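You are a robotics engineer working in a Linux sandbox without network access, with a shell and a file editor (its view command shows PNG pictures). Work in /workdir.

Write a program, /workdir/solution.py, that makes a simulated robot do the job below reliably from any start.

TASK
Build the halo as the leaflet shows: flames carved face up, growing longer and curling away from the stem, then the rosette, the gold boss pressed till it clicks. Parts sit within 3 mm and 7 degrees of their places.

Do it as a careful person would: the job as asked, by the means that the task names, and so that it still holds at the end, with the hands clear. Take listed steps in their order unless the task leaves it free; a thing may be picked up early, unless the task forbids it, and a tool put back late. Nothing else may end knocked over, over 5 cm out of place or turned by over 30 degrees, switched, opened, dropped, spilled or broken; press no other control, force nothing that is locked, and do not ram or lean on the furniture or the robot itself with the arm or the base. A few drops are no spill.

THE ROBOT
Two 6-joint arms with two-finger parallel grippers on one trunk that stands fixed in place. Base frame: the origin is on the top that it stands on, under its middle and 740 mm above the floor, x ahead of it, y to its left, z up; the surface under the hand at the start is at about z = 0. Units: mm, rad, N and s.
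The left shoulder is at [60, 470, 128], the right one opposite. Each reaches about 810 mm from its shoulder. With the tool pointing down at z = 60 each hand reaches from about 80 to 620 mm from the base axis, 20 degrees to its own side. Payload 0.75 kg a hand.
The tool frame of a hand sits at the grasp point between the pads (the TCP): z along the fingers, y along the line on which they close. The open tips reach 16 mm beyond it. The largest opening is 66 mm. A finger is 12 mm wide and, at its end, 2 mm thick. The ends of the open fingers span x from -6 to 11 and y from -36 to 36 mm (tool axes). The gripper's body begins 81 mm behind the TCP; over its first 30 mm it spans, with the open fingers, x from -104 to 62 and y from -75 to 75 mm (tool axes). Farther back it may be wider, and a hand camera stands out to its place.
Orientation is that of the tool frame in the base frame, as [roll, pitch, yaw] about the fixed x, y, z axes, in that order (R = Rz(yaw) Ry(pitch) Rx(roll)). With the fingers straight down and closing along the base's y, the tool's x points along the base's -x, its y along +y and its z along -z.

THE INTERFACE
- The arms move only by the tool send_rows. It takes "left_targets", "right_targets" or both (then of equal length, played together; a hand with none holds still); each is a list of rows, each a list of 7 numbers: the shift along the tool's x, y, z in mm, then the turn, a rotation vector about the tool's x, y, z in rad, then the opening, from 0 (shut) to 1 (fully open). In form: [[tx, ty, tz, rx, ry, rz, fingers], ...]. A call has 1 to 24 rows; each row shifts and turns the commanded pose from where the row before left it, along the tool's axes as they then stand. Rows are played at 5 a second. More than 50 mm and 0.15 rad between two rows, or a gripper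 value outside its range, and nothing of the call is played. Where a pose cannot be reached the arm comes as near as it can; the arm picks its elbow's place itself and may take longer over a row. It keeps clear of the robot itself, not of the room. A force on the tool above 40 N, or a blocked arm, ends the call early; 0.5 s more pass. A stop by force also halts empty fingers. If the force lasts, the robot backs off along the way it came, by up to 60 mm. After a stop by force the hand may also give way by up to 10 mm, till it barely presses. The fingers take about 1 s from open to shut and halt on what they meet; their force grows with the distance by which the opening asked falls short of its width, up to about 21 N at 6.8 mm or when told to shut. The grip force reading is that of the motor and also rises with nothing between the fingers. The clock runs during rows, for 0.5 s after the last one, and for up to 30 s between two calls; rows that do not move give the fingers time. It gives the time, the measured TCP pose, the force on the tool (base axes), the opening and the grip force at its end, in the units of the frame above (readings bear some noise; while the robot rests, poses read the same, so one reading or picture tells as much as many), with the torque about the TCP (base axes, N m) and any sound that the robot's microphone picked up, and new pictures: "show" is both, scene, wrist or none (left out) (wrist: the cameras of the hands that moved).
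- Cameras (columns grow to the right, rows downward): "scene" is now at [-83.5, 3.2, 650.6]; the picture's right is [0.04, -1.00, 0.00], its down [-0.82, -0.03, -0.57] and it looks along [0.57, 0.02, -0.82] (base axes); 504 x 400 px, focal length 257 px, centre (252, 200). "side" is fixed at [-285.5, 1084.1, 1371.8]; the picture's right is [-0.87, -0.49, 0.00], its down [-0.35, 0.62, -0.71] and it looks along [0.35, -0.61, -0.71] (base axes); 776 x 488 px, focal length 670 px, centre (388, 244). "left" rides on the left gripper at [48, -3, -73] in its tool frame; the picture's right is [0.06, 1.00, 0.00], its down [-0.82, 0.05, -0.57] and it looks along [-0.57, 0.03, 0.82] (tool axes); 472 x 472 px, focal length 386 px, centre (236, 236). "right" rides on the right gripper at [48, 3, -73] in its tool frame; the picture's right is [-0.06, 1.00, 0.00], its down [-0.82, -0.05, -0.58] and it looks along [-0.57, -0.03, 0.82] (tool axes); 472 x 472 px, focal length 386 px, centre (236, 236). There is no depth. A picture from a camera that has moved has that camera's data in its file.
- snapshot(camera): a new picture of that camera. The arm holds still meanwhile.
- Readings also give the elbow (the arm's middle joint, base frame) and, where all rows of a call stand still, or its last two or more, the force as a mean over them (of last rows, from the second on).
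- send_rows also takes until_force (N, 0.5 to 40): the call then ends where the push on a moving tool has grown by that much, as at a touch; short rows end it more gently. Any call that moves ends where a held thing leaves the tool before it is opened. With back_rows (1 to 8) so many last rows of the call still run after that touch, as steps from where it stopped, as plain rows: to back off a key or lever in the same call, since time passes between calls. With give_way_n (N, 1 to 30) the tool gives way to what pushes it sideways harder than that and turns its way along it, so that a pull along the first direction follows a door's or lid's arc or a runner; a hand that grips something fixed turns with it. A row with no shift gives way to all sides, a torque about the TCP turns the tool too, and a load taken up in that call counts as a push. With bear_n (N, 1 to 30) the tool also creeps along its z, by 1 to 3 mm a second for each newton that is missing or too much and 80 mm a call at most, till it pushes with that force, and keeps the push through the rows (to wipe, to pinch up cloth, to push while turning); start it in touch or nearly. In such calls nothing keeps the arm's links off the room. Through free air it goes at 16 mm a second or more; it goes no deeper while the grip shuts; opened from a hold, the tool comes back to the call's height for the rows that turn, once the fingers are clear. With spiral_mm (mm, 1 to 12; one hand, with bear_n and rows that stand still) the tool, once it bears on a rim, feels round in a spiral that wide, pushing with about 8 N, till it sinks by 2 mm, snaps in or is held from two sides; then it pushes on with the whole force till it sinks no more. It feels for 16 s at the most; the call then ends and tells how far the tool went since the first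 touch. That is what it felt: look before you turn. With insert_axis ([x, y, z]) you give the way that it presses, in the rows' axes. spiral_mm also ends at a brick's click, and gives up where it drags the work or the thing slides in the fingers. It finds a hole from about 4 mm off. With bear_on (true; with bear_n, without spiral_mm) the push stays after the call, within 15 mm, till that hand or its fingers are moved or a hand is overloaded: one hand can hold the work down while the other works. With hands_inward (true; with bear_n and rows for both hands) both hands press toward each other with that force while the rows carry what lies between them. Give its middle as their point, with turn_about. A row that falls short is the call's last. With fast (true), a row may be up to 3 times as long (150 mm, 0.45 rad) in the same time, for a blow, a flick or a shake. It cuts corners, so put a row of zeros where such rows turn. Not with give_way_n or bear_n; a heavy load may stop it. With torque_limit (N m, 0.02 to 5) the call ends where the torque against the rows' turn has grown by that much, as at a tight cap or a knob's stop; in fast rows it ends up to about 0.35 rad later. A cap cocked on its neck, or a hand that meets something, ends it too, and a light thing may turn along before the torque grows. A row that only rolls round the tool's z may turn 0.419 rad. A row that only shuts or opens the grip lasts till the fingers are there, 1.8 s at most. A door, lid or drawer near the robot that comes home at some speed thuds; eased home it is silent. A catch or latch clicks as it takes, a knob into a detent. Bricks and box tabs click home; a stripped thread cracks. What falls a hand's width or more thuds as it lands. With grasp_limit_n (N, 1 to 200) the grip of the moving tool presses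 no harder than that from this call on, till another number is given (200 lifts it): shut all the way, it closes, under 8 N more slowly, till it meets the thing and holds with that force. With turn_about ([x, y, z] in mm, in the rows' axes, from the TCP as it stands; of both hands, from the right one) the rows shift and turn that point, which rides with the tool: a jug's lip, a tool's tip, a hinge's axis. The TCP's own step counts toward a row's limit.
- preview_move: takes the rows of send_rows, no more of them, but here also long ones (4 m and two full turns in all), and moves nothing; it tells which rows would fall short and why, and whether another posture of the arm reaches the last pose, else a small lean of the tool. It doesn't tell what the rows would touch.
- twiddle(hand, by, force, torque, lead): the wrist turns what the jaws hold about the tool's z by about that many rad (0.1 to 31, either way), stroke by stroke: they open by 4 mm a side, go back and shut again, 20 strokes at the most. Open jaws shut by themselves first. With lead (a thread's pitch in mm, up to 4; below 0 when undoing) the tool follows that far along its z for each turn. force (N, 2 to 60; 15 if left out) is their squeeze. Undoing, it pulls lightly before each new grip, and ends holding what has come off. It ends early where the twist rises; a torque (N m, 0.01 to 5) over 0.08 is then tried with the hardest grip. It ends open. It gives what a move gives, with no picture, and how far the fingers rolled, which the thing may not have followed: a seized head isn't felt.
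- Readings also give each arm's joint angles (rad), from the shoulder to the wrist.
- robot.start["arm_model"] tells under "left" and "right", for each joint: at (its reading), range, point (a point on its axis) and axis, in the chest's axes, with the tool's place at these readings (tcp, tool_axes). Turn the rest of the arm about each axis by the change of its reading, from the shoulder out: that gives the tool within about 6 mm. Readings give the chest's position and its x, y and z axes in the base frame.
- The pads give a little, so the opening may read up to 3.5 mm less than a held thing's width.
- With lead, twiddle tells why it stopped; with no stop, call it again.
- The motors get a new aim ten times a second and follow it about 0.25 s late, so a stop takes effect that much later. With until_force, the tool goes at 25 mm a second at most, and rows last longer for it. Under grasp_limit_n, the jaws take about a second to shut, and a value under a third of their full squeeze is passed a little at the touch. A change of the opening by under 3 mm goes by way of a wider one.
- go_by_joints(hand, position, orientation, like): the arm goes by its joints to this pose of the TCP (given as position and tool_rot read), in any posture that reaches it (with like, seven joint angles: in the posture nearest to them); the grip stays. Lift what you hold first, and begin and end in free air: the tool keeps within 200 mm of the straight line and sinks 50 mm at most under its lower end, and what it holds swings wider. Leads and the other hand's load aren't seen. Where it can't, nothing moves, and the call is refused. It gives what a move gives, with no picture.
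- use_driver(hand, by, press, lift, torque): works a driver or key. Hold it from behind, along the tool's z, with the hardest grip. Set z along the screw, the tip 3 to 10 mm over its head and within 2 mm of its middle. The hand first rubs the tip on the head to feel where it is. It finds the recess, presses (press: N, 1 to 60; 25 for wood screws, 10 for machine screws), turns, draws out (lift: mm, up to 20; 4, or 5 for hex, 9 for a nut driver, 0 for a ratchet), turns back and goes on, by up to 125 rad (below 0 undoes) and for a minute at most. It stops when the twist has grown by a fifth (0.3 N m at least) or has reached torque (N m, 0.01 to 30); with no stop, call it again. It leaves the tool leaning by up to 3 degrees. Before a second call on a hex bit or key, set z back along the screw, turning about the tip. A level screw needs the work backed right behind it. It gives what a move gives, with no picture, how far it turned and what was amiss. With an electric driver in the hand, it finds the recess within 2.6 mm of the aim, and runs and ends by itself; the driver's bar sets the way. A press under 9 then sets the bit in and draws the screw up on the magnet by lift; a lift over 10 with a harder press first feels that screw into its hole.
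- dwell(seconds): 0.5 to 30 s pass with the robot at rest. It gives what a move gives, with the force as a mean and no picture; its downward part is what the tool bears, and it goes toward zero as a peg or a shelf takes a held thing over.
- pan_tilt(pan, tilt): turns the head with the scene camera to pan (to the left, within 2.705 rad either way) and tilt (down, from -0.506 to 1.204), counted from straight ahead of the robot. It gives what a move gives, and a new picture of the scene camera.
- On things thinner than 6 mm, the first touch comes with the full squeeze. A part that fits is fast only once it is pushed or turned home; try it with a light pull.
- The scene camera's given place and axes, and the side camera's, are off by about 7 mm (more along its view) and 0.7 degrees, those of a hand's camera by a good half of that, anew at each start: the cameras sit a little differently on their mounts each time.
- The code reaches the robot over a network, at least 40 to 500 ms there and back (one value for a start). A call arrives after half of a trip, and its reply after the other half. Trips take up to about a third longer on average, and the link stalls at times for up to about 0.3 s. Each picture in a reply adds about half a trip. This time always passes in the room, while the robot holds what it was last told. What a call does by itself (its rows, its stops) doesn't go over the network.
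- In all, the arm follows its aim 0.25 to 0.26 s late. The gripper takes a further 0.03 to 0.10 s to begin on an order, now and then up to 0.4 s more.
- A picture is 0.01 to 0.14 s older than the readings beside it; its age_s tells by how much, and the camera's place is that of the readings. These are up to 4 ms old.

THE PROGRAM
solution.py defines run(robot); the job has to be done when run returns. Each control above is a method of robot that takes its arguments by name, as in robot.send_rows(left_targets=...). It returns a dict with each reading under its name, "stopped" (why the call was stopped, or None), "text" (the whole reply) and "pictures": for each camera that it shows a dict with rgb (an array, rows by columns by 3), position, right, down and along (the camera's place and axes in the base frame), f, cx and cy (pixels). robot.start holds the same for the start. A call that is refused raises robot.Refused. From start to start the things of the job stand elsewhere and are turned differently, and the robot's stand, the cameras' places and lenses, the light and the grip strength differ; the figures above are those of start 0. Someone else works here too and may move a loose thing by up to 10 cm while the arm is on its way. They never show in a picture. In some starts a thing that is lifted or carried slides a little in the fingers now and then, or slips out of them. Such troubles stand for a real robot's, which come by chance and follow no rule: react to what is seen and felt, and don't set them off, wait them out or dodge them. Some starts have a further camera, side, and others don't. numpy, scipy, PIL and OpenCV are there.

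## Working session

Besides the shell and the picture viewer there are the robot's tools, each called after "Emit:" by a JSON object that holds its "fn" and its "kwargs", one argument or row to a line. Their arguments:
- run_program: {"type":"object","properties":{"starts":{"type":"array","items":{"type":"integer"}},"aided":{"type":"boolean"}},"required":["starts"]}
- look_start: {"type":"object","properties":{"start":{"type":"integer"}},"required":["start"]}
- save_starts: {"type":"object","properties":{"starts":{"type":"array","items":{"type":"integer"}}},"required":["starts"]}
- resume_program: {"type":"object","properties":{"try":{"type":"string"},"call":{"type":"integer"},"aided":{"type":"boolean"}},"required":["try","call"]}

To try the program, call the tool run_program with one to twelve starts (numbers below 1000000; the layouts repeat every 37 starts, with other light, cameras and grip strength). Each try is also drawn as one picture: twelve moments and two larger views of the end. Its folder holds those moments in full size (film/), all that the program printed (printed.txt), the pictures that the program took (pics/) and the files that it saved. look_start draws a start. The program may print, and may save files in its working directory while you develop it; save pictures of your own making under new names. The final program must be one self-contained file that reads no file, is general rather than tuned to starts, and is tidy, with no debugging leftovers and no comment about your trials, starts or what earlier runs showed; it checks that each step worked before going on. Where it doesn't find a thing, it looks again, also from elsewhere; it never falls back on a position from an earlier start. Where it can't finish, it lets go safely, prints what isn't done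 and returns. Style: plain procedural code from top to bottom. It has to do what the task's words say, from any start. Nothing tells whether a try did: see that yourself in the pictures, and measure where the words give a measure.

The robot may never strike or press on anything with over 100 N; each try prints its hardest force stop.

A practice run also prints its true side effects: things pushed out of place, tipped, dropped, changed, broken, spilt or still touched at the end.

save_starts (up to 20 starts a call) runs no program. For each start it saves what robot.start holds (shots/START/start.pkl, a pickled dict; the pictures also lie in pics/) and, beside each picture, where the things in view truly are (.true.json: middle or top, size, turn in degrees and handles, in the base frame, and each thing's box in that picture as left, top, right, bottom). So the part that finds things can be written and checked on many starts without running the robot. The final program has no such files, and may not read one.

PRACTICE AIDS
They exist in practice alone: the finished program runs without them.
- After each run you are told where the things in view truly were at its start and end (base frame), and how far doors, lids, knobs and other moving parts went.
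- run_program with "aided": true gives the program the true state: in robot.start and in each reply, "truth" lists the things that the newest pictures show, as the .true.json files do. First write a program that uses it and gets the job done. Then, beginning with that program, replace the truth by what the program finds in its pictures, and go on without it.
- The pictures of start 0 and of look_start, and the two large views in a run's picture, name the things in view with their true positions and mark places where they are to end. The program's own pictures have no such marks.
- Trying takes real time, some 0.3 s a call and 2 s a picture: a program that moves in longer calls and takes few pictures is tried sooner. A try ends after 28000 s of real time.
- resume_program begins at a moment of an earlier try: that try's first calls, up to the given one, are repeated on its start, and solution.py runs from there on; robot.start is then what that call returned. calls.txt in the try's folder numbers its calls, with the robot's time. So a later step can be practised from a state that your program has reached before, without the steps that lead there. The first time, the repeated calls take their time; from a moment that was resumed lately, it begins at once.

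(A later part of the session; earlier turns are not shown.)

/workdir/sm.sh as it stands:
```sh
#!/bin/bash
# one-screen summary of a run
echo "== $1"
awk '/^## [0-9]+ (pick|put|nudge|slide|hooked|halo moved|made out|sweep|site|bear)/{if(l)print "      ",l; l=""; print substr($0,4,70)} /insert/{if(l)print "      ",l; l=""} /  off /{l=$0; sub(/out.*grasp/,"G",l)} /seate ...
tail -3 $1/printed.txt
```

View /workdir/runs/027_start11/film.png

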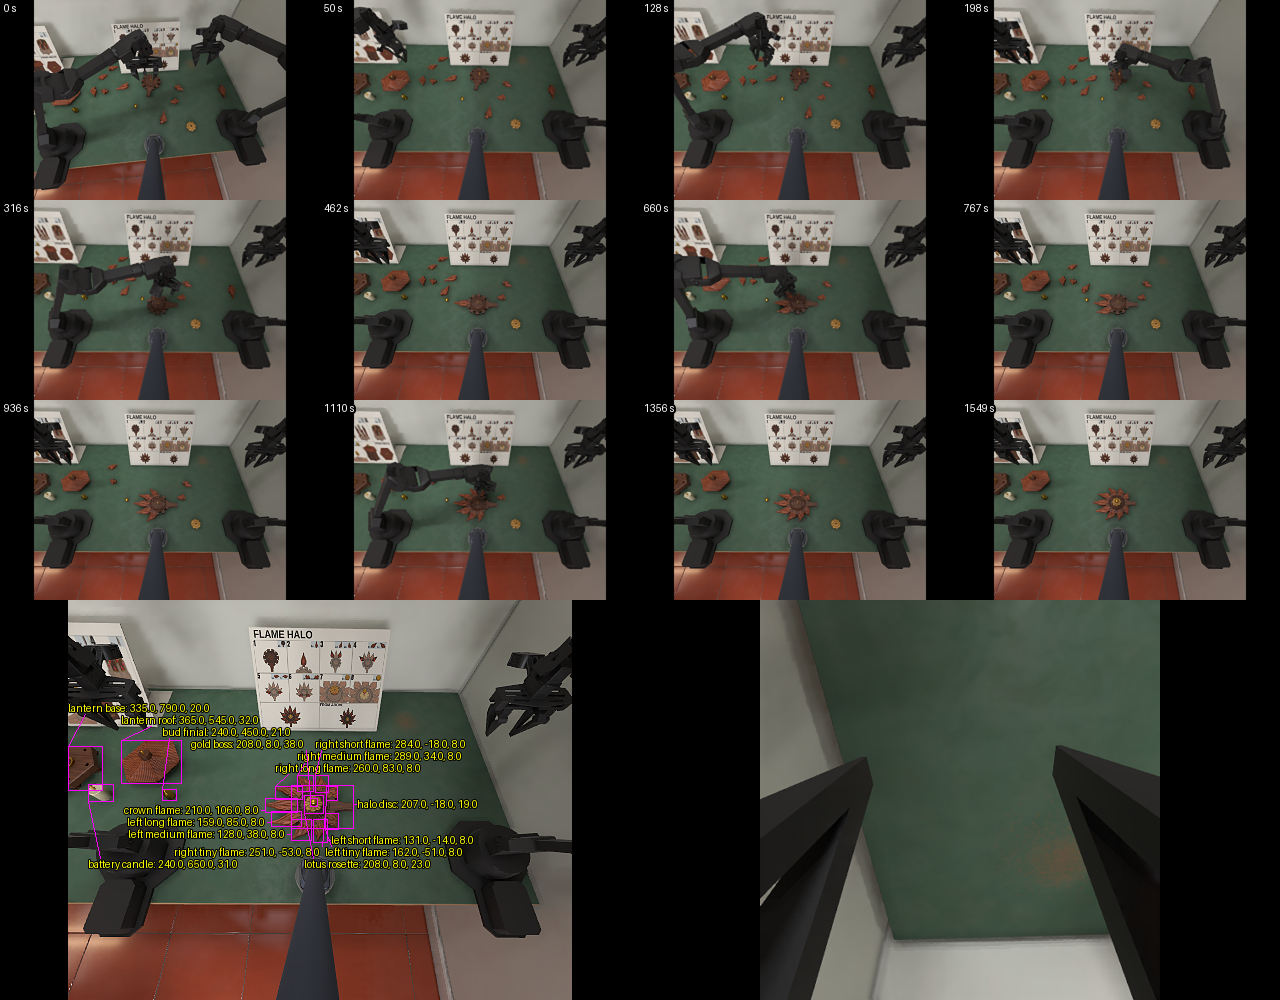

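```bash
cd /workdir && for s in 5 0; do ./sm.sh runs/027_start$s | grep -v "^[0-9]* p[iu]" | awk '/TRUE/{sub(/tilt.*/,"")}1' | cut -c1-100; done; grep -h "  off " runs/027_start24/log.txt | sed -n '76,88p' | cut -c1-160
```

```text
== runs/027_start5
34 site [200.0 0.0 0.0 | 0.0 0.0 162.0]
          off 8 P [0.1 -0.2 0.5 | -0.3 0.3 0.2] G [0.1 0.7 1.1 | -1.1 -0.1 0.6]
       S crown flame 167 0.98 [0.5 0.3 -1.3 | 0.7 1.2 0.9]
          off 8 P [0.2 0.2 0.1 | 0.6 0.2 0.1] G [0.8 1.2 0.3 | -0.1 -0.4 0.5]
       S left long flame 189 0.99 [-0.1 0.0 0.3 | -0.0 0.5 0.7]
          off 8 P [0.4 0.2 3.0 | -0.4 -0.0 0.6] G [1.5 1.6 1.6 | -0.5 1.1 -2.6]
       S right long flame 181 0.93 [-0.8 -0.2 3.1 | -0.8 3.3 0.4]
       S right long flame 180 0.94 [-0.4 -0.1 0.6 | -0.3 1.5 0.3]
          off 5 P [1.3 0.1 1.8 | 0.6 -0.5 1.2] G [0.2 0.8 2.4 | 0.3 9.9 2.0]
       S left medium flame 139 0.97 [-0.7 0.2 3.2 | 1.2 3.6 0.8]
       S left medium flame 140 0.98 [-0.6 0.1 1.3 | 1.4 1.7 0.1]
          off 6 P [0.8 -0.0 1.1 | -0.1 -0.4 -1.1] G [2.0 1.3 1.5 | -0.4 3.2 -1.5]
       S right medium flame 135 0.98 [-0.5 -0.2 1.2 | -0.5 1.1 -0.9]
          off 12 P [0.5 0.1 1.2 | 0.5 0.8 -0.4] G [1.1 1.4 0.7 | 0.2 1.4 -0.1]
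       S left short flame 151 0.99 [-0.0 0.3 -0.4 | -0.3 1.9 1.0]
          off 13 P [0.3 0.1 0.3 | -0.7 0.6 0.1] G [1.0 1.2 -0.4 | 0.5 3.4 -0.5]
       S right short flame 150 0.98 [-0.5 0.1 -0.2 | 2.2 2.7 -0.9]
          off 6 P [0.1 -1.1 1.9 | -0.1 -0.8 0.1] G [0.5 0.9 0.7 | -0.2 2.3 0.1]
       S left tiny flame 106 0.99 [-0.1 -0.1 0.2 | -1.5 0.7 -0.2]
          off 9 P [0.5 0.1 0.8 | 0.5 0.5 -0.0] G [-1.3 1.3 -0.2 | -0.4 2.3 -0.3]
       S right tiny flame 106 0.98 [-0.0 -0.1 0.5 | -1.9 -0.7 -0.5]
          off 12 P [1.3 0.7 -0.3 | -0.0 -0.2 0.3] G [-1.3 0.8 1.4 | 0.1 0.4 -0.7]
       S rosette 173 0.92 [0.3 -0.7 -0.6 | -0.8 -0.5 0.6]
          off 6 P [0.8 -1.2 0.7 | -0.8 -0.4 1.0] G [1.9 -2.0 -1.9 | -0.8 -0.5 -3.3]
352 bear 3 False [203.9   1.5  34.4] [0.5, -2.7, 4.3]
!! 353 l t1211 [203.9   1.1  32.4] F [0.7, -2.6, 7.9] op 20.8  STOP? HEARD snap  
353 bear 6 True [203.9   1.1  32.4] [0.7, -2.6, 7.9]
       S boss 143 0.9 [-0.3 -0.0 -0.7 | -2.3 3.0 1.5]
       S crown flame 166 0.9 [0.8 0.6 -1.7 | 1.9 0.0 0.3]
       S left long flame 30 1.0 [0.4 0.0 0.6 | -0.3 -0.3 -0.2]
       S right long flame 79 1.0 [-0.3 -0.4 2.4 | -0.2 0.3 0.7]
       S left medium flame 39 1.0 [-0.2 0.1 0.1 | -0.2 -0.8 0.5]
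       S right medium flame 88 1.0 [-0.3 -0.0 2.5 | 0.3 0.6 -0.1]
       S left short flame 138 0.98 [-1.0 -0.0 1.0 | 0.1 2.8 0.4]
       S right short flame 128 0.87 [-0.5 -0.2 -0.1 | -1.4 1.8 -0.6]
       S left tiny flame 109 0.97 [-0.5 -0.4 0.9 | -2.6 1.1 -2.2]
       S right tiny flame 0 0 [0.0 -0.0 0.0 | 0.0 0.0 0.0]
       S rosette 118 0.78 [0.0 -0.5 0.1 | 0.7 0.7 0.6]
       S boss 158 0.86 [-0.2 0.4 -3.8 | 0.3 1.1 2.6]
       S right long flame 36 1.0 [-0.1 -0.2 0.5 | 1.6 -0.7 1.9]
       S right medium flame 164 0.95 [-0.5 -1.0 0.1 | -2.8 -1.6 0.4]
       S right tiny flame 90 0.9 [-0.3 0.2 0.3 | 0.6 1.1 -0.4]
TRUE crown flame [-0.1 -0.6 0.0 | 0.0 0.0 0.0] 
TRUE left long flame [-0.7 -1.2 0.0 | 0.0 0.0 1.0] 
TRUE right long flame [0.1 -1.0 0.0 | 0.0 0.0 0.0] 
TRUE left medium flame [-0.8 -0.9 0.0 | 0.0 0.0 0.0] 
TRUE right medium flame [0.2 -0.7 0.0 | 0.0 0.0 -0.0] 
TRUE left short flame [-0.4 0.0 0.0 | 0.0 0.0 0.0] 
TRUE right short flame [0.3 -0.1 0.0 | 0.0 0.0 -1.0] 
TRUE left tiny flame [-0.4 -0.1 0.0 | 0.0 0.0 -1.0] 
TRUE right tiny flame [-0.2 0.1 0.0 | 0.0 0.0 -1.0] 
TRUE rosette [-0.4 -1.1 0.0 | -0.0 -0.0 0.0] 
TRUE boss [-0.4 -1.1 0.0 | 0.0 0.0 -19.0] 
END real 1141 s cpu 128 s
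The halo is built and the boss has clicked.
== runs/027_start0
33 site [200.0 0.0 0.0 | 0.0 0.0 15.0]
          off 12 P [0.3 0.0 4.2 | 0.4 0.1 -0.2] G [1.3 -1.6 1.5 | -1.2 0.2 0.2]
       S crown flame 169 0.99 [0.3 -0.1 -1.2 | -0.6 0.2 -0.3]
          off 13 P [0.9 -0.1 1.9 | -0.7 -0.0 0.8] G [0.4 -0.9 1.4 | -0.3 5.6 2.0]
       S left long flame 187 0.99 [0.2 0.2 -0.4 | -0.1 0.2 0.2]
          off 8 P [0.1 -0.0 0.8 | 0.7 0.1 0.2] G [-0.5 -1.2 -0.4 | -0.7 0.3 -0.9]
       S right long flame 176 0.96 [-0.1 0.0 0.6 | 0.0 -0.1 -0.2]
          off 8 P [0.3 0.1 1.5 | 0.1 -0.0 -0.1] G [0.7 -0.2 0.6 | 0.3 -0.2 0.2]
       S left medium flame 135 0.98 [-0.0 0.1 0.7 | 0.1 -0.1 1.5]
          off 4 P [0.6 0.0 1.0 | 0.0 -0.6 -0.8] G [0.1 -0.6 0.8 | -0.2 3.1 -0.9]
       S right medium flame 139 0.99 [-0.2 -0.1 0.8 | -0.1 0.7 -1.4]
          off 6 P [0.9 -0.3 0.5 | -0.4 -0.5 0.6] G [0.9 -1.3 1.9 | -1.3 2.4 0.3]
       S left short flame 125 0.98 [0.2 0.1 -1.1 | -0.5 1.1 1.1]
          off 3 P [0.8 0.1 0.0 | -0.4 -0.3 0.1] G [-0.6 -0.5 0.2 | 0.4 3.7 -0.1]
       S right short flame 149 0.97 [-0.1 0.3 -0.7 | 2.7 1.9 -0.4]
          off 9 P [-0.1 1.7 1.3 | 0.6 0.3 0.3] G [0.6 -0.2 -0.3 | 1.6 1.1 -0.1]
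       S left tiny flame 97 0.98 [-0.2 -0.0 -0.2 | -0.6 2.2 -0.2]
          off 8 P [-0.2 1.2 3.5 | -0.0 0.7 -0.1] G [0.9 -1.2 2.9 | -0.5 0.1 0.1]
       S right tiny flame 106 0.98 [-0.4 -0.1 3.5 | 0.3 2.7 -0.0]
       S right tiny flame 123 0.98 [-0.3 0.5 0.8 | 3.0 1.3 0.7]
          off 9 P [0.7 0.1 0.0 | -0.1 -0.7 -0.3] G [0.1 -1.3 1.4 | -0.3 -0.3 0.0]
       S rosette 172 0.95 [-0.2 0.2 -0.7 | 0.4 -0.1 -0.1]
!! 346 l t1187 [199.4 -13.8  32.3] F [-0.3, 0.6, 6.7] op 20.9 P STOP? HEARD snap  
          off 7 P [0.3 -0.2 0.4 | -0.4 -0.3 -0.1] G [-1.2 -0.2 0.8 | 0.4 -0.5 0.1]
       S boss 142 0.92 [-0.1 0.3 1.9 | 0.1 0.7 -2.5]
       S crown flame 113 0.88 [1.4 -1.4 -2.3 | -1.8 0.5 1.5]
       S left long flame 153 0.91 [-0.4 -0.2 0.9 | 0.2 0.8 0.8]
       S right long flame 59 0.89 [-0.9 -0.6 -0.2 | -1.2 0.8 0.7]
       S left medium flame 75 1.0 [-1.0 0.2 2.7 | 1.4 1.9 1.1]
       S right medium flame 162 0.97 [-1.0 -0.1 1.9 | -0.8 0.3 -0.1]
       S left short flame 63 0.98 [-0.2 0.3 -0.7 | 1.5 -0.5 -0.1]
       S right short flame 144 0.93 [0.7 0.3 -1.3 | 1.4 0.6 0.1]
       S left tiny flame 119 0.93 [-0.6 0.1 0.6 | 0.7 1.2 -0.5]
       S right tiny flame 70 0.91 [-0.4 -0.1 0.7 | -2.2 2.3 -1.2]
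       S rosette 122 0.82 [-0.1 -0.5 -1.0 | -0.8 0.5 -0.1]
       S boss 161 0.85 [-0.1 -0.2 1.3 | 1.4 1.5 -2.0]
       S left medium flame 153 0.91 [-2.0 -0.6 3.5 | -1.8 3.4 1.4]
       S left medium flame 140 0.99 [-0.4 -0.1 1.3 | -0.6 0.3 0.7]
       S left medium flame 142 0.99 [-0.4 -0.0 1.2 | -0.6 0.3 0.4]
TRUE crown flame [-0.1 0.1 0.0 | 0.0 0.0 1.0] 
TRUE left long flame [-0.1 -0.8 0.0 | 0.0 0.0 1.0] 
TRUE right long flame [-0.6 0.8 0.0 | 0.0 0.0 0.0] 
TRUE left medium flame [0.2 -0.3 0.0 | 0.0 0.0 -0.0] 
TRUE right medium flame [-0.0 0.3 0.0 | 0.0 0.0 0.0] 
TRUE left short flame [-0.2 -0.2 0.0 | 0.0 0.0 -1.0] 
TRUE right short flame [-0.4 -0.0 0.0 | 0.0 0.0 -0.0] 
TRUE left tiny flame [0.1 -0.7 0.0 | 0.0 0.0 -1.0] 
TRUE right tiny flame [-0.4 0.3 0.0 | 0.0 0.0 0.0] 
TRUE rosette [0.2 -0.1 0.0 | 0.0 0.0 0.0] 
TRUE boss [0.2 -0.1 0.0 | -0.0 -0.0 9.0] 
END real 1128 s cpu 136 s
The halo is built and the boss has clicked.
   off 0 L [-1.8 1.2 22.2 | 0.6 0.4 -0.1] out 2.0 bias [-0.6  0.9 -1.6] grasp [-0.9 0.2 0.0 | 0.6 0.1 0.0]
   off 1 L [-1.0 -0.0 21.6 | 0.3 0.3 -0.1] out 0.6 bias [-1.1  1.  -2.9] grasp [-0.9 0.2 0.0 | 0.6 0.1 0.0]
   off 2 P [0.0 -0.3 16.0 | 0.5 4.6 -0.1] out -0.3 bias [-1.1  1.  -2.9] grasp [-1.2 0.3 0.6 | 0.9 4.4 -0.6]
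   off 3 P [0.2 0.2 13.3 | 0.1 -0.1 0.5] out 0.0 bias [-1.1  1.  -2.9] grasp [-1.2 0.3 0.6 | 0.9 4.0 -0.6]
   off 4 P [0.4 0.3 9.1 | 0.2 0.8 -0.2] out 0.0 bias [-1.1  1.  -2.9] grasp [-1.2 0.3 0.7 | 0.8 4.4 -0.5]
   off 5 P [0.5 0.3 8.1 | 0.7 0.8 -0.5] out -0.0 bias [-1.1  1.  -2.9] grasp [-1.2 0.3 0.7 | 0.6 4.6 -0.5]
   off 6 P [0.6 0.3 6.3 | 0.6 0.6 -0.3] out -0.1 bias [-1.1  1.  -2.9] grasp [-1.2 0.3 0.7 | 0.6 4.6 -0.6]
   off 7 P [0.9 0.5 4.7 | 0.8 0.7 -0.6] out -0.1 bias [-1.1  1.  -2.9] grasp [-1.2 0.3 0.7 | 0.7 4.7 -0.5]
   off 8 P [1.1 0.5 2.9 | 0.4 0.7 0.0] out -0.2 bias [-1.1  1.  -2.9] grasp [-1.2 0.3 0.7 | 0.7 4.8 -0.5]
   off 9 P [1.1 0.5 1.8 | 0.5 0.9 -0.2] out -0.3 bias [-1.1  1.  -2.9] grasp [-1.2 0.3 0.8 | 0.7 5.1 -0.5]
   off 10 P [1.1 0.4 1.4 | 0.6 0.7 0.0] out -0.3 bias [-1.1  1.  -2.9] grasp [-1.2 0.3 0.8 | 0.7 5.1 -0.5]
   off 0 L [-0.9 -1.1 21.9 | -0.2 0.6 0.1] out 1.2 bias [ 0.2 -0.7 -1.5] grasp [0.8 -0.9 0.6 | 0.0 0.6 0.1]
   off 1 L [-1.3 -0.8 21.0 | -0.2 0.5 0.1] out 1.5 bias [ 0.1 -1.4 -2.5] grasp [0.8 -0.9 0.6 | 0.0 0.6 0.1]
```

Emit:
{"fn": "run_program", "kwargs": {
  "starts": [1,2,3,4,7,8,9,10,12,13,14,15],
  "aided": true
}}

```text
start 1: the program ran to its end; ended at 1256 s after 360 calls; force stops 0; side effects: none; picture: runs/028_start1/film.png
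truly, at the start (base frame, mm): halo disc middle [319.0, -10.0, 19.0], turned -90.0 degrees; crown flame middle [157.0, -110.0, 8.0], turned 72.0 degrees; left long flame middle [455.0, 149.0, 8.0], turned 94.0 degrees; right long flame middle [351.0, -167.0, 8.0], turned 50.0 degrees; left medium flame middle [136.0, 5.0, 8.0], turned -163.0 degrees; right medium flame middle [449.0, 342.0, 8.0], turned 106.0 degrees; left short flame middle [469.0, -71.0, 8.0], turned 64.0 degrees; right short flame middle [174.0, 129.0, 8.0], turned 9.0 degrees; left tiny flame middle [329.0, 324.0, 8.0], turned 51.0 degrees; right tiny flame middle [277.0, -357.0, 8.0], turned 128.0 degrees; lotus rosette middle [206.0, -233.0, 7.0], turned -157.0 degrees; gold boss middle [375.0, 131.0, 9.0], turned 79.0 degrees; halo leaflet middle [619.0, -10.0, 133.0], turned -90.0 degrees
truly, at the end (base frame, mm): halo disc middle [220.0, 4.0, 19.0], turned 108.0 degrees; crown flame middle [102.0, -34.0, 8.0], turned -162.0 degrees; left long flame middle [138.0, -76.0, 8.0], turned -126.0 degrees; right long flame middle [106.0, 21.0, 8.0], turned 161.0 degrees; left medium flame middle [194.0, -89.0, 8.0], turned -90.0 degrees; right medium flame middle [143.0, 64.0, 8.0], turned 126.0 degrees; left short flame middle [241.0, -69.0, 8.0], turned -54.0 degrees; right short flame middle [193.0, 77.0, 8.0], turned 91.0 degrees; left tiny flame middle [266.0, -27.0, 8.0], turned -17.0 degrees; right tiny flame middle [238.0, 58.0, 8.0], turned 55.0 degrees; lotus rosette middle [195.0, -3.0, 23.0], turned -117.0 degrees; gold boss middle [195.0, -4.0, 38.0], turned 60.0 degrees; bud finial middle [240.0, 450.0, 21.0], turned -90.0 degrees; lantern roof middle [365.0, 545.0, 32.0],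 turned -90.0 degrees; battery candle middle [240.0, 650.0, 31.0], turned -90.0 degrees; lantern base middle [335.0, 790.0, 20.0], turned -90.0 degrees
The halo is built and the boss has clicked.

start 2: the program ran to its end; ended at 1541 s after 401 calls; force stops 0; side effects: none; picture: runs/028_start2/film.png
truly, at the start (base frame, mm): halo disc middle [320.0, -10.0, 19.0], turned -85.0 degrees; crown flame middle [106.0, -60.0, 8.0], turned 179.0 degrees; left long flame middle [405.0, 261.0, 8.0], turned 172.0 degrees; right long flame middle [472.0, 8.0, 8.0], turned 69.0 degrees; left medium flame middle [220.0, 316.0, 8.0], turned 9.0 degrees; right medium flame middle [218.0, 228.0, 8.0], turned 138.0 degrees; left short flame middle [395.0, -211.0, 8.0], turned 66.0 degrees; right short flame middle [406.0, 125.0, 8.0], turned 106.0 degrees; left tiny flame middle [510.0, 355.0, 8.0], turned 43.0 degrees; right tiny flame middle [353.0, -134.0, 8.0], turned -78.0 degrees; lotus rosette middle [156.0, -250.0, 7.0], turned 150.0 degrees; gold boss middle [183.0, 84.0, 9.0], turned -152.0 degrees; halo leaflet middle [619.0, -10.0, 133.0], turned -90.0 degrees
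truly, at the end (base frame, mm): halo disc middle [183.0, 2.0, 19.0], turned -74.0 degrees; crown flame middle [302.0, 36.0, 8.0], turned 16.0 degrees; left long flame middle [267.0, 79.0, 8.0], turned 52.0 degrees; right long flame middle [295.0, -19.0, 8.0], turned -20.0 degrees; left medium flame middle [212.0, 95.0, 8.0], turned 88.0 degrees; right medium flame middle [257.0, -61.0, 8.0], turned -56.0 degrees; left short flame middle [164.0, 76.0, 8.0], turned 124.0 degrees; right short flame middle [206.0, -71.0, 8.0], turned -92.0 degrees; left tiny flame middle [138.0, 36.0, 8.0], turned 159.0 degrees; right tiny flame middle [163.0, -50.0, 8.0], turned -128.0 degrees; lotus rosette middle [208.0, 9.0, 23.0], turned 151.0 degrees; gold boss middle [208.0, 9.0, 38.0], turned 132.0 degrees; bud finial middle [240.0, 450.0, 21.0], turned -90.0 degrees; lantern roof middle [365.0, 545.0, 32.0], turned -90.0 degrees; battery candle middle [240.0, 650.0, 31.0], turned -90.0 degrees; lantern base middle [335.0, 790.0, 20.0], turned -90.0 degrees
The halo is built and the boss has clicked.

start 3: the program ran to its end; ended at 243 s after 65 calls; force stops 0; side effects: none; picture: runs/028_start3/film.png
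truly, at the start (base frame, mm): halo disc middle [400.0, -36.0, 19.0], turned -179.0 degrees; crown flame middle [99.0, -288.0, 8.0], turned 94.0 degrees; left long flame middle [396.0, 157.0, 8.0], turned 86.0 degrees; right long flame middle [104.0, -66.0, 8.0], turned 33.0 degrees; left medium flame middle [326.0, 354.0, 8.0], turned 97.0 degrees; right medium flame middle [161.0, 33.0, 8.0], turned 45.0 degrees; left short flame middle [278.0, -329.0, 8.0], turned 166.0 degrees; right short flame middle [450.0, 328.0, 8.0], turned 116.0 degrees; left tiny flame middle [187.0, 286.0, 8.0], turned -35.0 degrees; right tiny flame middle [277.0, -34.0, 8.0], turned 38.0 degrees; lotus rosette middle [547.0, -307.0, 7.0], turned -155.0 degrees; gold boss middle [284.0, 174.0, 9.0], turned 169.0 degrees; halo leaflet middle [612.0, 43.0, 133.0], turned -91.0 degrees
truly, at the end (base frame, mm): halo disc middle [400.0, -36.0, 19.0], turned -179.0 degrees; crown flame middle [99.0, -288.0, 8.0], turned 94.0 degrees; left long flame middle [396.0, 157.0, 8.0], turned 86.0 degrees; right long flame middle [104.0, -66.0, 8.0], turned 33.0 degrees; left medium flame middle [326.0, 354.0, 8.0], turned 97.0 degrees; right medium flame middle [161.0, 33.0, 8.0], turned 45.0 degrees; left short flame middle [278.0, -329.0, 8.0], turned 166.0 degrees; right short flame middle [450.0, 328.0, 8.0], turned 116.0 degrees; left tiny flame middle [187.0, 286.0, 8.0], turned -35.0 degrees; right tiny flame middle [277.0, -34.0, 8.0], turned 38.0 degrees; lotus rosette middle [547.0, -307.0, 7.0], turned -155.0 degrees; gold boss middle [284.0, 174.0, 9.0], turned 169.0 degrees; bud finial middle [240.0, 450.0, 21.0], turned -90.0 degrees; lantern roof middle [365.0, 545.0, 32.0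], turned -90.0 degrees; battery candle middle [240.0, 650.0, 31.0], turned -90.0 degrees; lantern base middle [335.0, 790.0, 20.0], turned -90.0 degrees
Not done: crown flame, left long flame, right long flame, left medium flame, right medium flame, left short flame, right short flame, left tiny flame, right tiny flame, rosette, boss

start 4: the program ran to its end; ended at 1423 s after 390 calls; force stops 0; side effects: none; picture: runs/028_start4/film.png
truly, at the start (base frame, mm): halo disc middle [273.0, 39.0, 19.0], turned -90.0 degrees; crown flame middle [383.0, -257.0, 8.0], turned 104.0 degrees; left long flame middle [343.0, 178.0, 8.0], turned 29.0 degrees; right long flame middle [286.0, -246.0, 8.0], turned 141.0 degrees; left medium flame middle [472.0, 390.0, 8.0], turned -12.0 degrees; right medium flame middle [243.0, 235.0, 8.0], turned 78.0 degrees; left short flame middle [69.0, -279.0, 8.0], turned -113.0 degrees; right short flame middle [393.0, 312.0, 8.0], turned 126.0 degrees; left tiny flame middle [157.0, 249.0, 8.0], turned -47.0 degrees; right tiny flame middle [266.0, -91.0, 8.0], turned -92.0 degrees; lotus rosette middle [193.0, -114.0, 7.0], turned 19.0 degrees; gold boss middle [133.0, 46.0, 9.0], turned -29.0 degrees; halo leaflet middle [534.0, -2.0, 133.0], turned -92.0 degrees
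truly, at the end (base frame, mm): halo disc middle [174.0, -17.0, 19.0], turned -72.0 degrees; crown flame middle [292.0, 22.0, 8.0], turned 19.0 degrees; left long flame middle [255.0, 63.0, 8.0], turned 55.0 degrees; right long flame middle [288.0, -33.0, 8.0], turned -17.0 degrees; left medium flame middle [200.0, 77.0, 8.0], turned 90.0 degrees; right medium flame middle [251.0, -77.0, 8.0], turned -54.0 degrees; left short flame middle [152.0, 56.0, 8.0], turned 126.0 degrees; right short flame middle [201.0, -89.0, 8.0], turned -90.0 degrees; left tiny flame middle [128.0, 15.0, 8.0], turned 162.0 degrees; right tiny flame middle [156.0, -70.0, 8.0], turned -126.0 degrees; lotus rosette middle [199.0, -9.0, 23.0], turned 63.0 degrees; gold boss middle [199.0, -9.0, 38.0], turned -100.0 degrees; lantern roof middle [315.0, 545.0, 32.0], turned -90.0 degrees; bud finial middle [190.0, 450.0, 21.0], turned -90.0 degrees; battery candle middle [190.0, 650.0, 31.0], turned -90.0 degrees; lantern base middle [285.0, 790.0, 20.0], turned -90.0 degrees
The halo is built and the boss has clicked.

start 7: the program ran to its end; ended at 1268 s after 384 calls; force stops 0; side effects: none; picture: runs/028_start7/film.png
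truly, at the start (base frame, mm): halo disc middle [332.0, 51.0, 19.0], turned -87.0 degrees; crown flame middle [163.0, -38.0, 8.0], turned -141.0 degrees; left long flame middle [214.0, 286.0, 8.0], turned 171.0 degrees; right long flame middle [328.0, -159.0, 8.0], turned 101.0 degrees; left medium flame middle [455.0, 397.0, 8.0], turned -177.0 degrees; right medium flame middle [101.0, 71.0, 8.0], turned -69.0 degrees; left short flame middle [419.0, -357.0, 8.0], turned -171.0 degrees; right short flame middle [221.0, 392.0, 8.0], turned -165.0 degrees; left tiny flame middle [347.0, 217.0, 8.0], turned -47.0 degrees; right tiny flame middle [167.0, -189.0, 8.0], turned 166.0 degrees; lotus rosette middle [317.0, -307.0, 7.0], turned 11.0 degrees; gold boss middle [163.0, 114.0, 9.0], turned 92.0 degrees; halo leaflet middle [576.0, -44.0, 133.0], turned -91.0 degrees
truly, at the end (base frame, mm): halo disc middle [228.0, 16.0, 19.0], turned 142.0 degrees; crown flame middle [152.0, -82.0, 8.0], turned -128.0 degrees; left long flame middle [205.0, -96.0, 8.0], turned -92.0 degrees; right long flame middle [125.0, -33.0, 8.0], turned -164.0 degrees; left medium flame middle [259.0, -77.0, 8.0], turned -56.0 degrees; right medium flame middle [131.0, 23.0, 8.0], turned 159.0 degrees; left short flame middle [287.0, -33.0, 8.0], turned -20.0 degrees; right short flame middle [167.0, 61.0, 8.0], turned 123.0 degrees; left tiny flame middle [285.0, 15.0, 8.0], turned 17.0 degrees; right tiny flame middle [214.0, 70.0, 8.0], turned 88.0 degrees; lotus rosette middle [212.0, -5.0, 23.0], turned 51.0 degrees; gold boss middle [212.0, -5.0, 38.0], turned 104.0 degrees; bud finial middle [240.0, 450.0, 21.0], turned -90.0 degrees; lantern roof middle [365.0, 545.0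, 32.0], turned -90.0 degrees; battery candle middle [240.0, 650.0, 31.0], turned -90.0 degrees; lantern base middle [335.0, 790.0, 20.0], turned -90.0 degrees
The halo is built and the boss has clicked.

start 8: the program ran to its end; ended at 1329 s after 408 calls; force stops 0; side effects: none; picture: runs/028_start8/film.png
truly, at the start (base frame, mm): halo disc middle [174.0, -110.0, 19.0], turned -162.0 degrees; crown flame middle [549.0, -287.0, 8.0], turned -35.0 degrees; left long flame middle [421.0, 44.0, 8.0], turned 169.0 degrees; right long flame middle [326.0, -245.0, 8.0], turned -174.0 degrees; left medium flame middle [281.0, 125.0, 8.0], turned -25.0 degrees; right medium flame middle [375.0, -51.0, 8.0], turned -32.0 degrees; left short flame middle [235.0, -277.0, 8.0], turned 8.0 degrees; right short flame middle [386.0, 220.0, 8.0], turned -128.0 degrees; left tiny flame middle [509.0, 302.0, 8.0], turned -125.0 degrees; right tiny flame middle [263.0, -351.0, 8.0], turned -46.0 degrees; lotus rosette middle [431.0, -154.0, 7.0], turned 150.0 degrees; gold boss middle [189.0, 77.0, 9.0], turned -105.0 degrees; halo leaflet middle [616.0, -15.0, 133.0], turned -89.0 degrees
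truly, at the end (base frame, mm): halo disc middle [218.0, -30.0, 19.0], turned 32.0 degrees; crown flame middle [152.0, 76.0, 8.0], turned 122.0 degrees; left long flame middle [121.0, 31.0, 8.0], turned 157.0 degrees; right long flame middle [206.0, 84.0, 8.0], turned 87.0 degrees; left medium flame middle [120.0, -26.0, 8.0], turned -167.0 degrees; right medium flame middle [258.0, 60.0, 8.0], turned 51.0 degrees; left short flame middle [152.0, -68.0, 8.0], turned -130.0 degrees; right short flame middle [282.0, 13.0, 8.0], turned 15.0 degrees; left tiny flame middle [198.0, -82.0, 8.0], turned -94.0 degrees; right tiny flame middle [274.0, -34.0, 8.0], turned -22.0 degrees; lotus rosette middle [204.0, -8.0, 23.0], turned 167.0 degrees; gold boss middle [204.0, -8.0, 38.0], turned 155.0 degrees; bud finial middle [240.0, 450.0, 21.0], turned -90.0 degrees; lantern roof middle [365.0, 545.0, 32.0], turned -90.0 degrees; battery candle middle [240.0, 650.0, 31.0], turned -90.0 degrees; lantern base middle [335.0, 790.0, 20.0], turned -90.0 degrees
The halo is built and the boss has clicked.

start 9: the program ran to its end; ended at 1355 s after 394 calls; force stops 0; side effects: none; picture: runs/028_start9/film.png
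truly, at the start (base frame, mm): halo disc middle [185.0, -23.0, 19.0], turned 82.0 degrees; crown flame middle [137.0, -314.0, 8.0], turned 121.0 degrees; left long flame middle [117.0, 306.0, 8.0], turned 116.0 degrees; right long flame middle [390.0, -32.0, 8.0], turned 1.0 degrees; left medium flame middle [431.0, 74.0, 8.0], turned 28.0 degrees; right medium flame middle [277.0, 149.0, 8.0], turned -126.0 degrees; left short flame middle [467.0, -418.0, 8.0], turned 67.0 degrees; right short flame middle [129.0, 186.0, 8.0], turned -44.0 degrees; left tiny flame middle [421.0, 332.0, 8.0], turned -51.0 degrees; right tiny flame middle [327.0, -240.0, 8.0], turned 94.0 degrees; lotus rosette middle [409.0, -250.0, 7.0], turned 86.0 degrees; gold boss middle [343.0, 81.0, 9.0], turned 86.0 degrees; lantern roof middle [365.0, 545.0, 32.0], turned -90.0 degrees; bud finial middle [240.0, 450.0, 21.0], turned -90.0 degrees; battery candle middle [240.0, 650.0, 31.0], turned -90.0 degrees; lantern base middle [335.0, 790.0, 20.0], turned -90.0 degrees
truly, at the end (base frame, mm): halo disc middle [218.0, -23.0, 19.0], turned 36.0 degrees; crown flame middle [144.0, 77.0, 8.0], turned 127.0 degrees; left long flame middle [116.0, 29.0, 8.0], turned 163.0 degrees; right long flame middle [198.0, 90.0, 8.0], turned 91.0 degrees; left medium flame middle [121.0, -27.0, 8.0], turned -161.0 degrees; right medium flame middle [251.0, 69.0, 8.0], turned 55.0 degrees; left short flame middle [155.0, -67.0, 8.0], turned -126.0 degrees; right short flame middle [278.0, 24.0, 8.0], turned 19.0 degrees; left tiny flame middle [202.0, -77.0, 8.0], turned -90.0 degrees; right tiny flame middle [274.0, -24.0, 8.0], turned -17.0 degrees; lotus rosette middle [202.0, -2.0, 23.0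], turned 127.0 degrees; gold boss middle [202.0, -2.0, 38.0], turned 65.0 degrees; bud finial middle [240.0, 450.0, 21.0], turned -90.0 degrees; lantern roof middle [365.0, 545.0, 32.0], turned -90.0 degrees; battery candle middle [240.0, 650.0, 31.0], turned -90.0 degrees; lantern base middle [335.0, 790.0, 20.0], turned -90.0 degrees
The halo is built and the boss has clicked.

start 10: the program ran to its end; ended at 1380 s after 400 calls; force stops 0; side effects: none; picture: runs/028_start10/film.png
truly, at the start (base frame, mm): halo disc middle [322.0, 62.0, 19.0], turned -102.0 degrees; crown flame middle [419.0, -426.0, 8.0], turned 176.0 degrees; left long flame middle [159.0, 82.0, 8.0], turned -109.0 degrees; right long flame middle [384.0, -144.0, 8.0], turned 104.0 degrees; left medium flame middle [302.0, 247.0, 8.0], turned 173.0 degrees; right medium flame middle [170.0, 215.0, 8.0], turned -178.0 degrees; left short flame middle [395.0, -321.0, 8.0], turned 97.0 degrees; right short flame middle [157.0, 311.0, 8.0], turned -68.0 degrees; left tiny flame middle [568.0, 238.0, 8.0], turned -158.0 degrees; right tiny flame middle [300.0, -187.0, 8.0], turned -41.0 degrees; lotus rosette middle [317.0, -325.0, 7.0], turned -69.0 degrees; gold boss middle [216.0, -131.0, 9.0], turned -126.0 degrees; halo leaflet middle [552.0, -60.0, 133.0], turned -86.0 degrees
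truly, at the end (base frame, mm): halo disc middle [215.0, -13.0, 19.0], turned 37.0 degrees; crown flame middle [140.0, 86.0, 8.0], turned 128.0 degrees; left long flame middle [113.0, 37.0, 8.0], turned 164.0 degrees; right long flame middle [194.0, 99.0, 8.0], turned 91.0 degrees; left medium flame middle [118.0, -19.0, 8.0], turned -160.0 degrees; right medium flame middle [247.0, 79.0, 8.0], turned 55.0 degrees; left short flame middle [153.0, -58.0, 8.0], turned -124.0 degrees; right short flame middle [275.0, 35.0, 8.0], turned 19.0 degrees; left tiny flame middle [200.0, -67.0, 8.0], turned -89.0 degrees; right tiny flame middle [271.0, -13.0, 8.0], turned -17.0 degrees; lotus rosette middle [200.0, 7.0, 23.0], turned -53.0 degrees; gold boss middle [200.0, 8.0, 38.0], turned -118.0 degrees; bud finial middle [240.0, 450.0, 21.0], turned -90.0 degrees; lantern roof middle [365.0, 545.0, 32.0], turned -90.0 degrees; battery candle middle [240.0, 650.0, 31.0], turned -90.0 degrees; lantern base middle [335.0, 790.0, 20.0], turned -90.0 degrees
The halo is built and the boss has clicked.

start 12: the program ran to its end; ended at 148 s after 38 calls; force stops 0; side effects: none; picture: runs/028_start12/film.png
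truly, at the start (base frame, mm): halo disc middle [334.0, -50.0, 19.0], turned -29.0 degrees; crown flame middle [196.0, -348.0, 8.0], turned 9.0 degrees; left long flame middle [119.0, 67.0, 8.0], turned 148.0 degrees; right long flame middle [131.0, -55.0, 8.0], turned 44.0 degrees; left medium flame middle [288.0, 156.0, 8.0], turned 100.0 degrees; right medium flame middle [225.0, 237.0, 8.0], turned -10.0 degrees; left short flame middle [33.0, -108.0, 8.0], turned -169.0 degrees; right short flame middle [126.0, 198.0, 8.0], turned -15.0 degrees; left tiny flame middle [512.0, 249.0, 8.0], turned -20.0 degrees; right tiny flame middle [184.0, -168.0, 8.0], turned -24.0 degrees; lotus rosette middle [310.0, -270.0, 7.0], turned -40.0 degrees; gold boss middle [387.0, 106.0, 9.0], turned 50.0 degrees; halo leaflet middle [569.0, -60.0, 133.0], turned -90.0 degrees; bud finial middle [190.0, 400.0, 21.0], turned -90.0 degrees
truly, at the end (base frame, mm): halo disc middle [314.0, -115.0, 19.0], turned -26.0 degrees; crown flame middle [196.0, -348.0, 8.0], turned 9.0 degrees; left long flame middle [119.0, 67.0, 8.0], turned 148.0 degrees; right long flame middle [131.0, -55.0, 8.0], turned 44.0 degrees; left medium flame middle [288.0, 156.0, 8.0], turned 100.0 degrees; right medium flame middle [225.0, 237.0, 8.0], turned -10.0 degrees; left short flame middle [33.0, -108.0, 8.0], turned -169.0 degrees; right short flame middle [126.0, 198.0, 8.0], turned -15.0 degrees; left tiny flame middle [512.0, 249.0, 8.0], turned -20.0 degrees; right tiny flame middle [184.0, -168.0, 8.0], turned -24.0 degrees; lotus rosette middle [310.0, -270.0, 7.0], turned -40.0 degrees; gold boss middle [387.0, 106.0, 9.0], turned 50.0 degrees; lantern roof middle [315.0, 495.0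, 32.0], turned -90.0 degrees; bud finial middle [190.0, 400.0, 21.0], turned -90.0 degrees; battery candle middle [190.0, 600.0, 31.0], turned -90.0 degrees; lantern base middle [285.0, 740.0, 20.0], turned -90.0 degrees
Not done: crown flame, left long flame, right long flame, left medium flame, right medium flame, left short flame, right short flame, left tiny flame, right tiny flame, rosette, boss

start 13: the program ran to its end; ended at 1402 s after 413 calls; force stops 0; side effects: none; picture: runs/028_start13/film.png
truly, at the start (base frame, mm): halo disc middle [262.0, 15.0, 19.0], turned 105.0 degrees; crown flame middle [152.0, -140.0, 8.0], turned -145.0 degrees; left long flame middle [227.0, 353.0, 8.0], turned -130.0 degrees; right long flame middle [304.0, -187.0, 8.0], turned -97.0 degrees; left medium flame middle [389.0, 216.0, 8.0], turned 137.0 degrees; right medium flame middle [173.0, 166.0, 8.0], turned -33.0 degrees; left short flame middle [370.0, -407.0, 8.0], turned 168.0 degrees; right short flame middle [297.0, 213.0, 8.0], turned 138.0 degrees; left tiny flame middle [515.0, 280.0, 8.0], turned 31.0 degrees; right tiny flame middle [558.0, -292.0, 8.0], turned -163.0 degrees; lotus rosette middle [420.0, -215.0, 7.0], turned 168.0 degrees; gold boss middle [445.0, 298.0, 9.0], turned -110.0 degrees; halo leaflet middle [619.0, -10.0, 133.0], turned -90.0 degrees
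truly, at the end (base frame, mm): halo disc middle [183.0, -12.0, 19.0], turned -70.0 degrees; crown flame middle [300.0, 30.0, 8.0], turned 21.0 degrees; left long flame middle [262.0, 71.0, 8.0], turned 57.0 degrees; right long flame middle [296.0, -25.0, 8.0], turned -15.0 degrees; left medium flame middle [206.0, 83.0, 8.0], turned 93.0 degrees; right medium flame middle [261.0, -70.0, 8.0], turned -52.0 degrees; left short flame middle [159.0, 61.0, 8.0], turned 129.0 degrees; right short flame middle [211.0, -83.0, 8.0], turned -88.0 degrees; left tiny flame middle [136.0, 19.0, 8.0], turned 164.0 degrees; right tiny flame middle [166.0, -65.0, 8.0], turned -124.0 degrees; lotus rosette middle [207.0, -3.0, 23.0], turned -161.0 degrees; gold boss middle [207.0, -3.0, 38.0], turned -158.0 degrees; bud finial middle [240.0, 450.0, 21.0], turned -90.0 degrees; lantern roof middle [365.0, 545.0, 32.0], turned -90.0 degrees; battery candle middle [240.0, 650.0, 31.0], turned -90.0 degrees; lantern base middle [335.0, 790.0, 20.0], turned -90.0 degrees
The halo is built and the boss has clicked.

start 14: the program ran to its end; ended at 1127 s after 341 calls; force stops 0; side effects: none; picture: runs/028_start14/film.png
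truly, at the start (base frame, mm): halo disc middle [215.0, 74.0, 19.0], turned -71.0 degrees; crown flame middle [183.0, -369.0, 8.0], turned -154.0 degrees; left long flame middle [397.0, 105.0, 8.0], turned -131.0 degrees; right long flame middle [536.0, -310.0, 8.0], turned -168.0 degrees; left medium flame middle [328.0, 267.0, 8.0], turned 82.0 degrees; right medium flame middle [425.0, -13.0, 8.0], turned -110.0 degrees; left short flame middle [346.0, -274.0, 8.0], turned 18.0 degrees; right short flame middle [462.0, 384.0, 8.0], turned 51.0 degrees; left tiny flame middle [267.0, 357.0, 8.0], turned 110.0 degrees; right tiny flame middle [290.0, -183.0, 8.0], turned 106.0 degrees; lotus rosette middle [418.0, -168.0, 7.0], turned -43.0 degrees; gold boss middle [410.0, 196.0, 9.0], turned -35.0 degrees; halo leaflet middle [619.0, -10.0, 133.0], turned -90.0 degrees
truly, at the end (base frame, mm): halo disc middle [182.0, -6.0, 19.0], turned -76.0 degrees; crown flame middle [303.0, 25.0, 8.0], turned 14.0 degrees; left long flame middle [269.0, 69.0, 8.0], turned 50.0 degrees; right long flame middle [294.0, -29.0, 8.0], turned -22.0 degrees; left medium flame middle [215.0, 86.0, 8.0], turned 85.0 degrees; right medium flame middle [255.0, -70.0, 8.0], turned -58.0 degrees; left short flame middle [165.0, 69.0, 8.0], turned 123.0 degrees; right short flame middle [258.0, 14.0, 24.0], turned -145.0 degrees; left tiny flame middle [267.0, 357.0, 8.0], turned 110.0 degrees; right tiny flame middle [290.0, -183.0, 8.0], turned 106.0 degrees; lotus rosette middle [418.0, -168.0, 7.0], turned -43.0 degrees; gold boss middle [410.0, 196.0, 9.0], turned -35.0 degrees; bud finial middle [240.0, 450.0, 21.0], turned -90.0 degrees; lantern roof middle [365.0, 545.0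, 32.0], turned -90.0 degrees; battery candle middle [240.0, 650.0, 31.0], turned -90.0 degrees; lantern base middle [335.0, 790.0, 20.0], turned -90.0 degrees
Not done: right short flame, left tiny flame, right tiny flame, rosette, boss

start 15: the program ran to its end; ended at 1421 s after 414 calls; force stops 0; side effects: none; picture: runs/028_start15/film.png
truly, at the start (base frame, mm): halo disc middle [187.0, 5.0, 19.0], turned 172.0 degrees; crown flame middle [323.0, -442.0, 8.0], turned -98.0 degrees; left long flame middle [333.0, 330.0, 8.0], turned -132.0 degrees; right long flame middle [380.0, -35.0, 8.0], turned -121.0 degrees; left medium flame middle [364.0, 120.0, 8.0], turned -68.0 degrees; right medium flame middle [76.0, 211.0, 8.0], turned -177.0 degrees; left short flame middle [327.0, -193.0, 8.0], turned -68.0 degrees; right short flame middle [452.0, 384.0, 8.0], turned -98.0 degrees; left tiny flame middle [239.0, 173.0, 8.0], turned 81.0 degrees; right tiny flame middle [235.0, -136.0, 8.0], turned -167.0 degrees; lotus rosette middle [431.0, -306.0, 7.0], turned -113.0 degrees; gold boss middle [187.0, 384.0, 9.0], turned -151.0 degrees; halo leaflet middle [552.0, 7.0, 133.0], turned -90.0 degrees
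truly, at the end (base frame, mm): halo disc middle [218.0, -27.0, 19.0], turned 37.0 degrees; crown flame middle [144.0, 73.0, 8.0], turned 126.0 degrees; left long flame middle [116.0, 25.0, 8.0], turned 162.0 degrees; right long flame middle [197.0, 86.0, 8.0], turned 90.0 degrees; left medium flame middle [121.0, -32.0, 8.0], turned -161.0 degrees; right medium flame middle [250.0, 65.0, 8.0], turned 54.0 degrees; left short flame middle [155.0, -71.0, 8.0], turned -125.0 degrees; right short flame middle [278.0, 21.0, 8.0], turned 18.0 degrees; left tiny flame middle [203.0, -81.0, 8.0], turned -89.0 degrees; right tiny flame middle [274.0, -27.0, 8.0], turned -17.0 degrees; lotus rosette middle [202.0, -6.0, 23.0], turned -97.0 degrees; gold boss middle [202.0, -6.0, 38.0], turned -178.0 degrees; lantern roof middle [315.0, 545.0, 32.0], turned -90.0 degrees; bud finial middle [190.0, 450.0, 21.0], turned -90.0 degrees; battery candle middle [190.0, 650.0, 31.0], turned -90.0 degrees; lantern base middle [285.0, 790.0, 20.0], turned -90.0 degrees
The halo is built and the boss has clicked.
```

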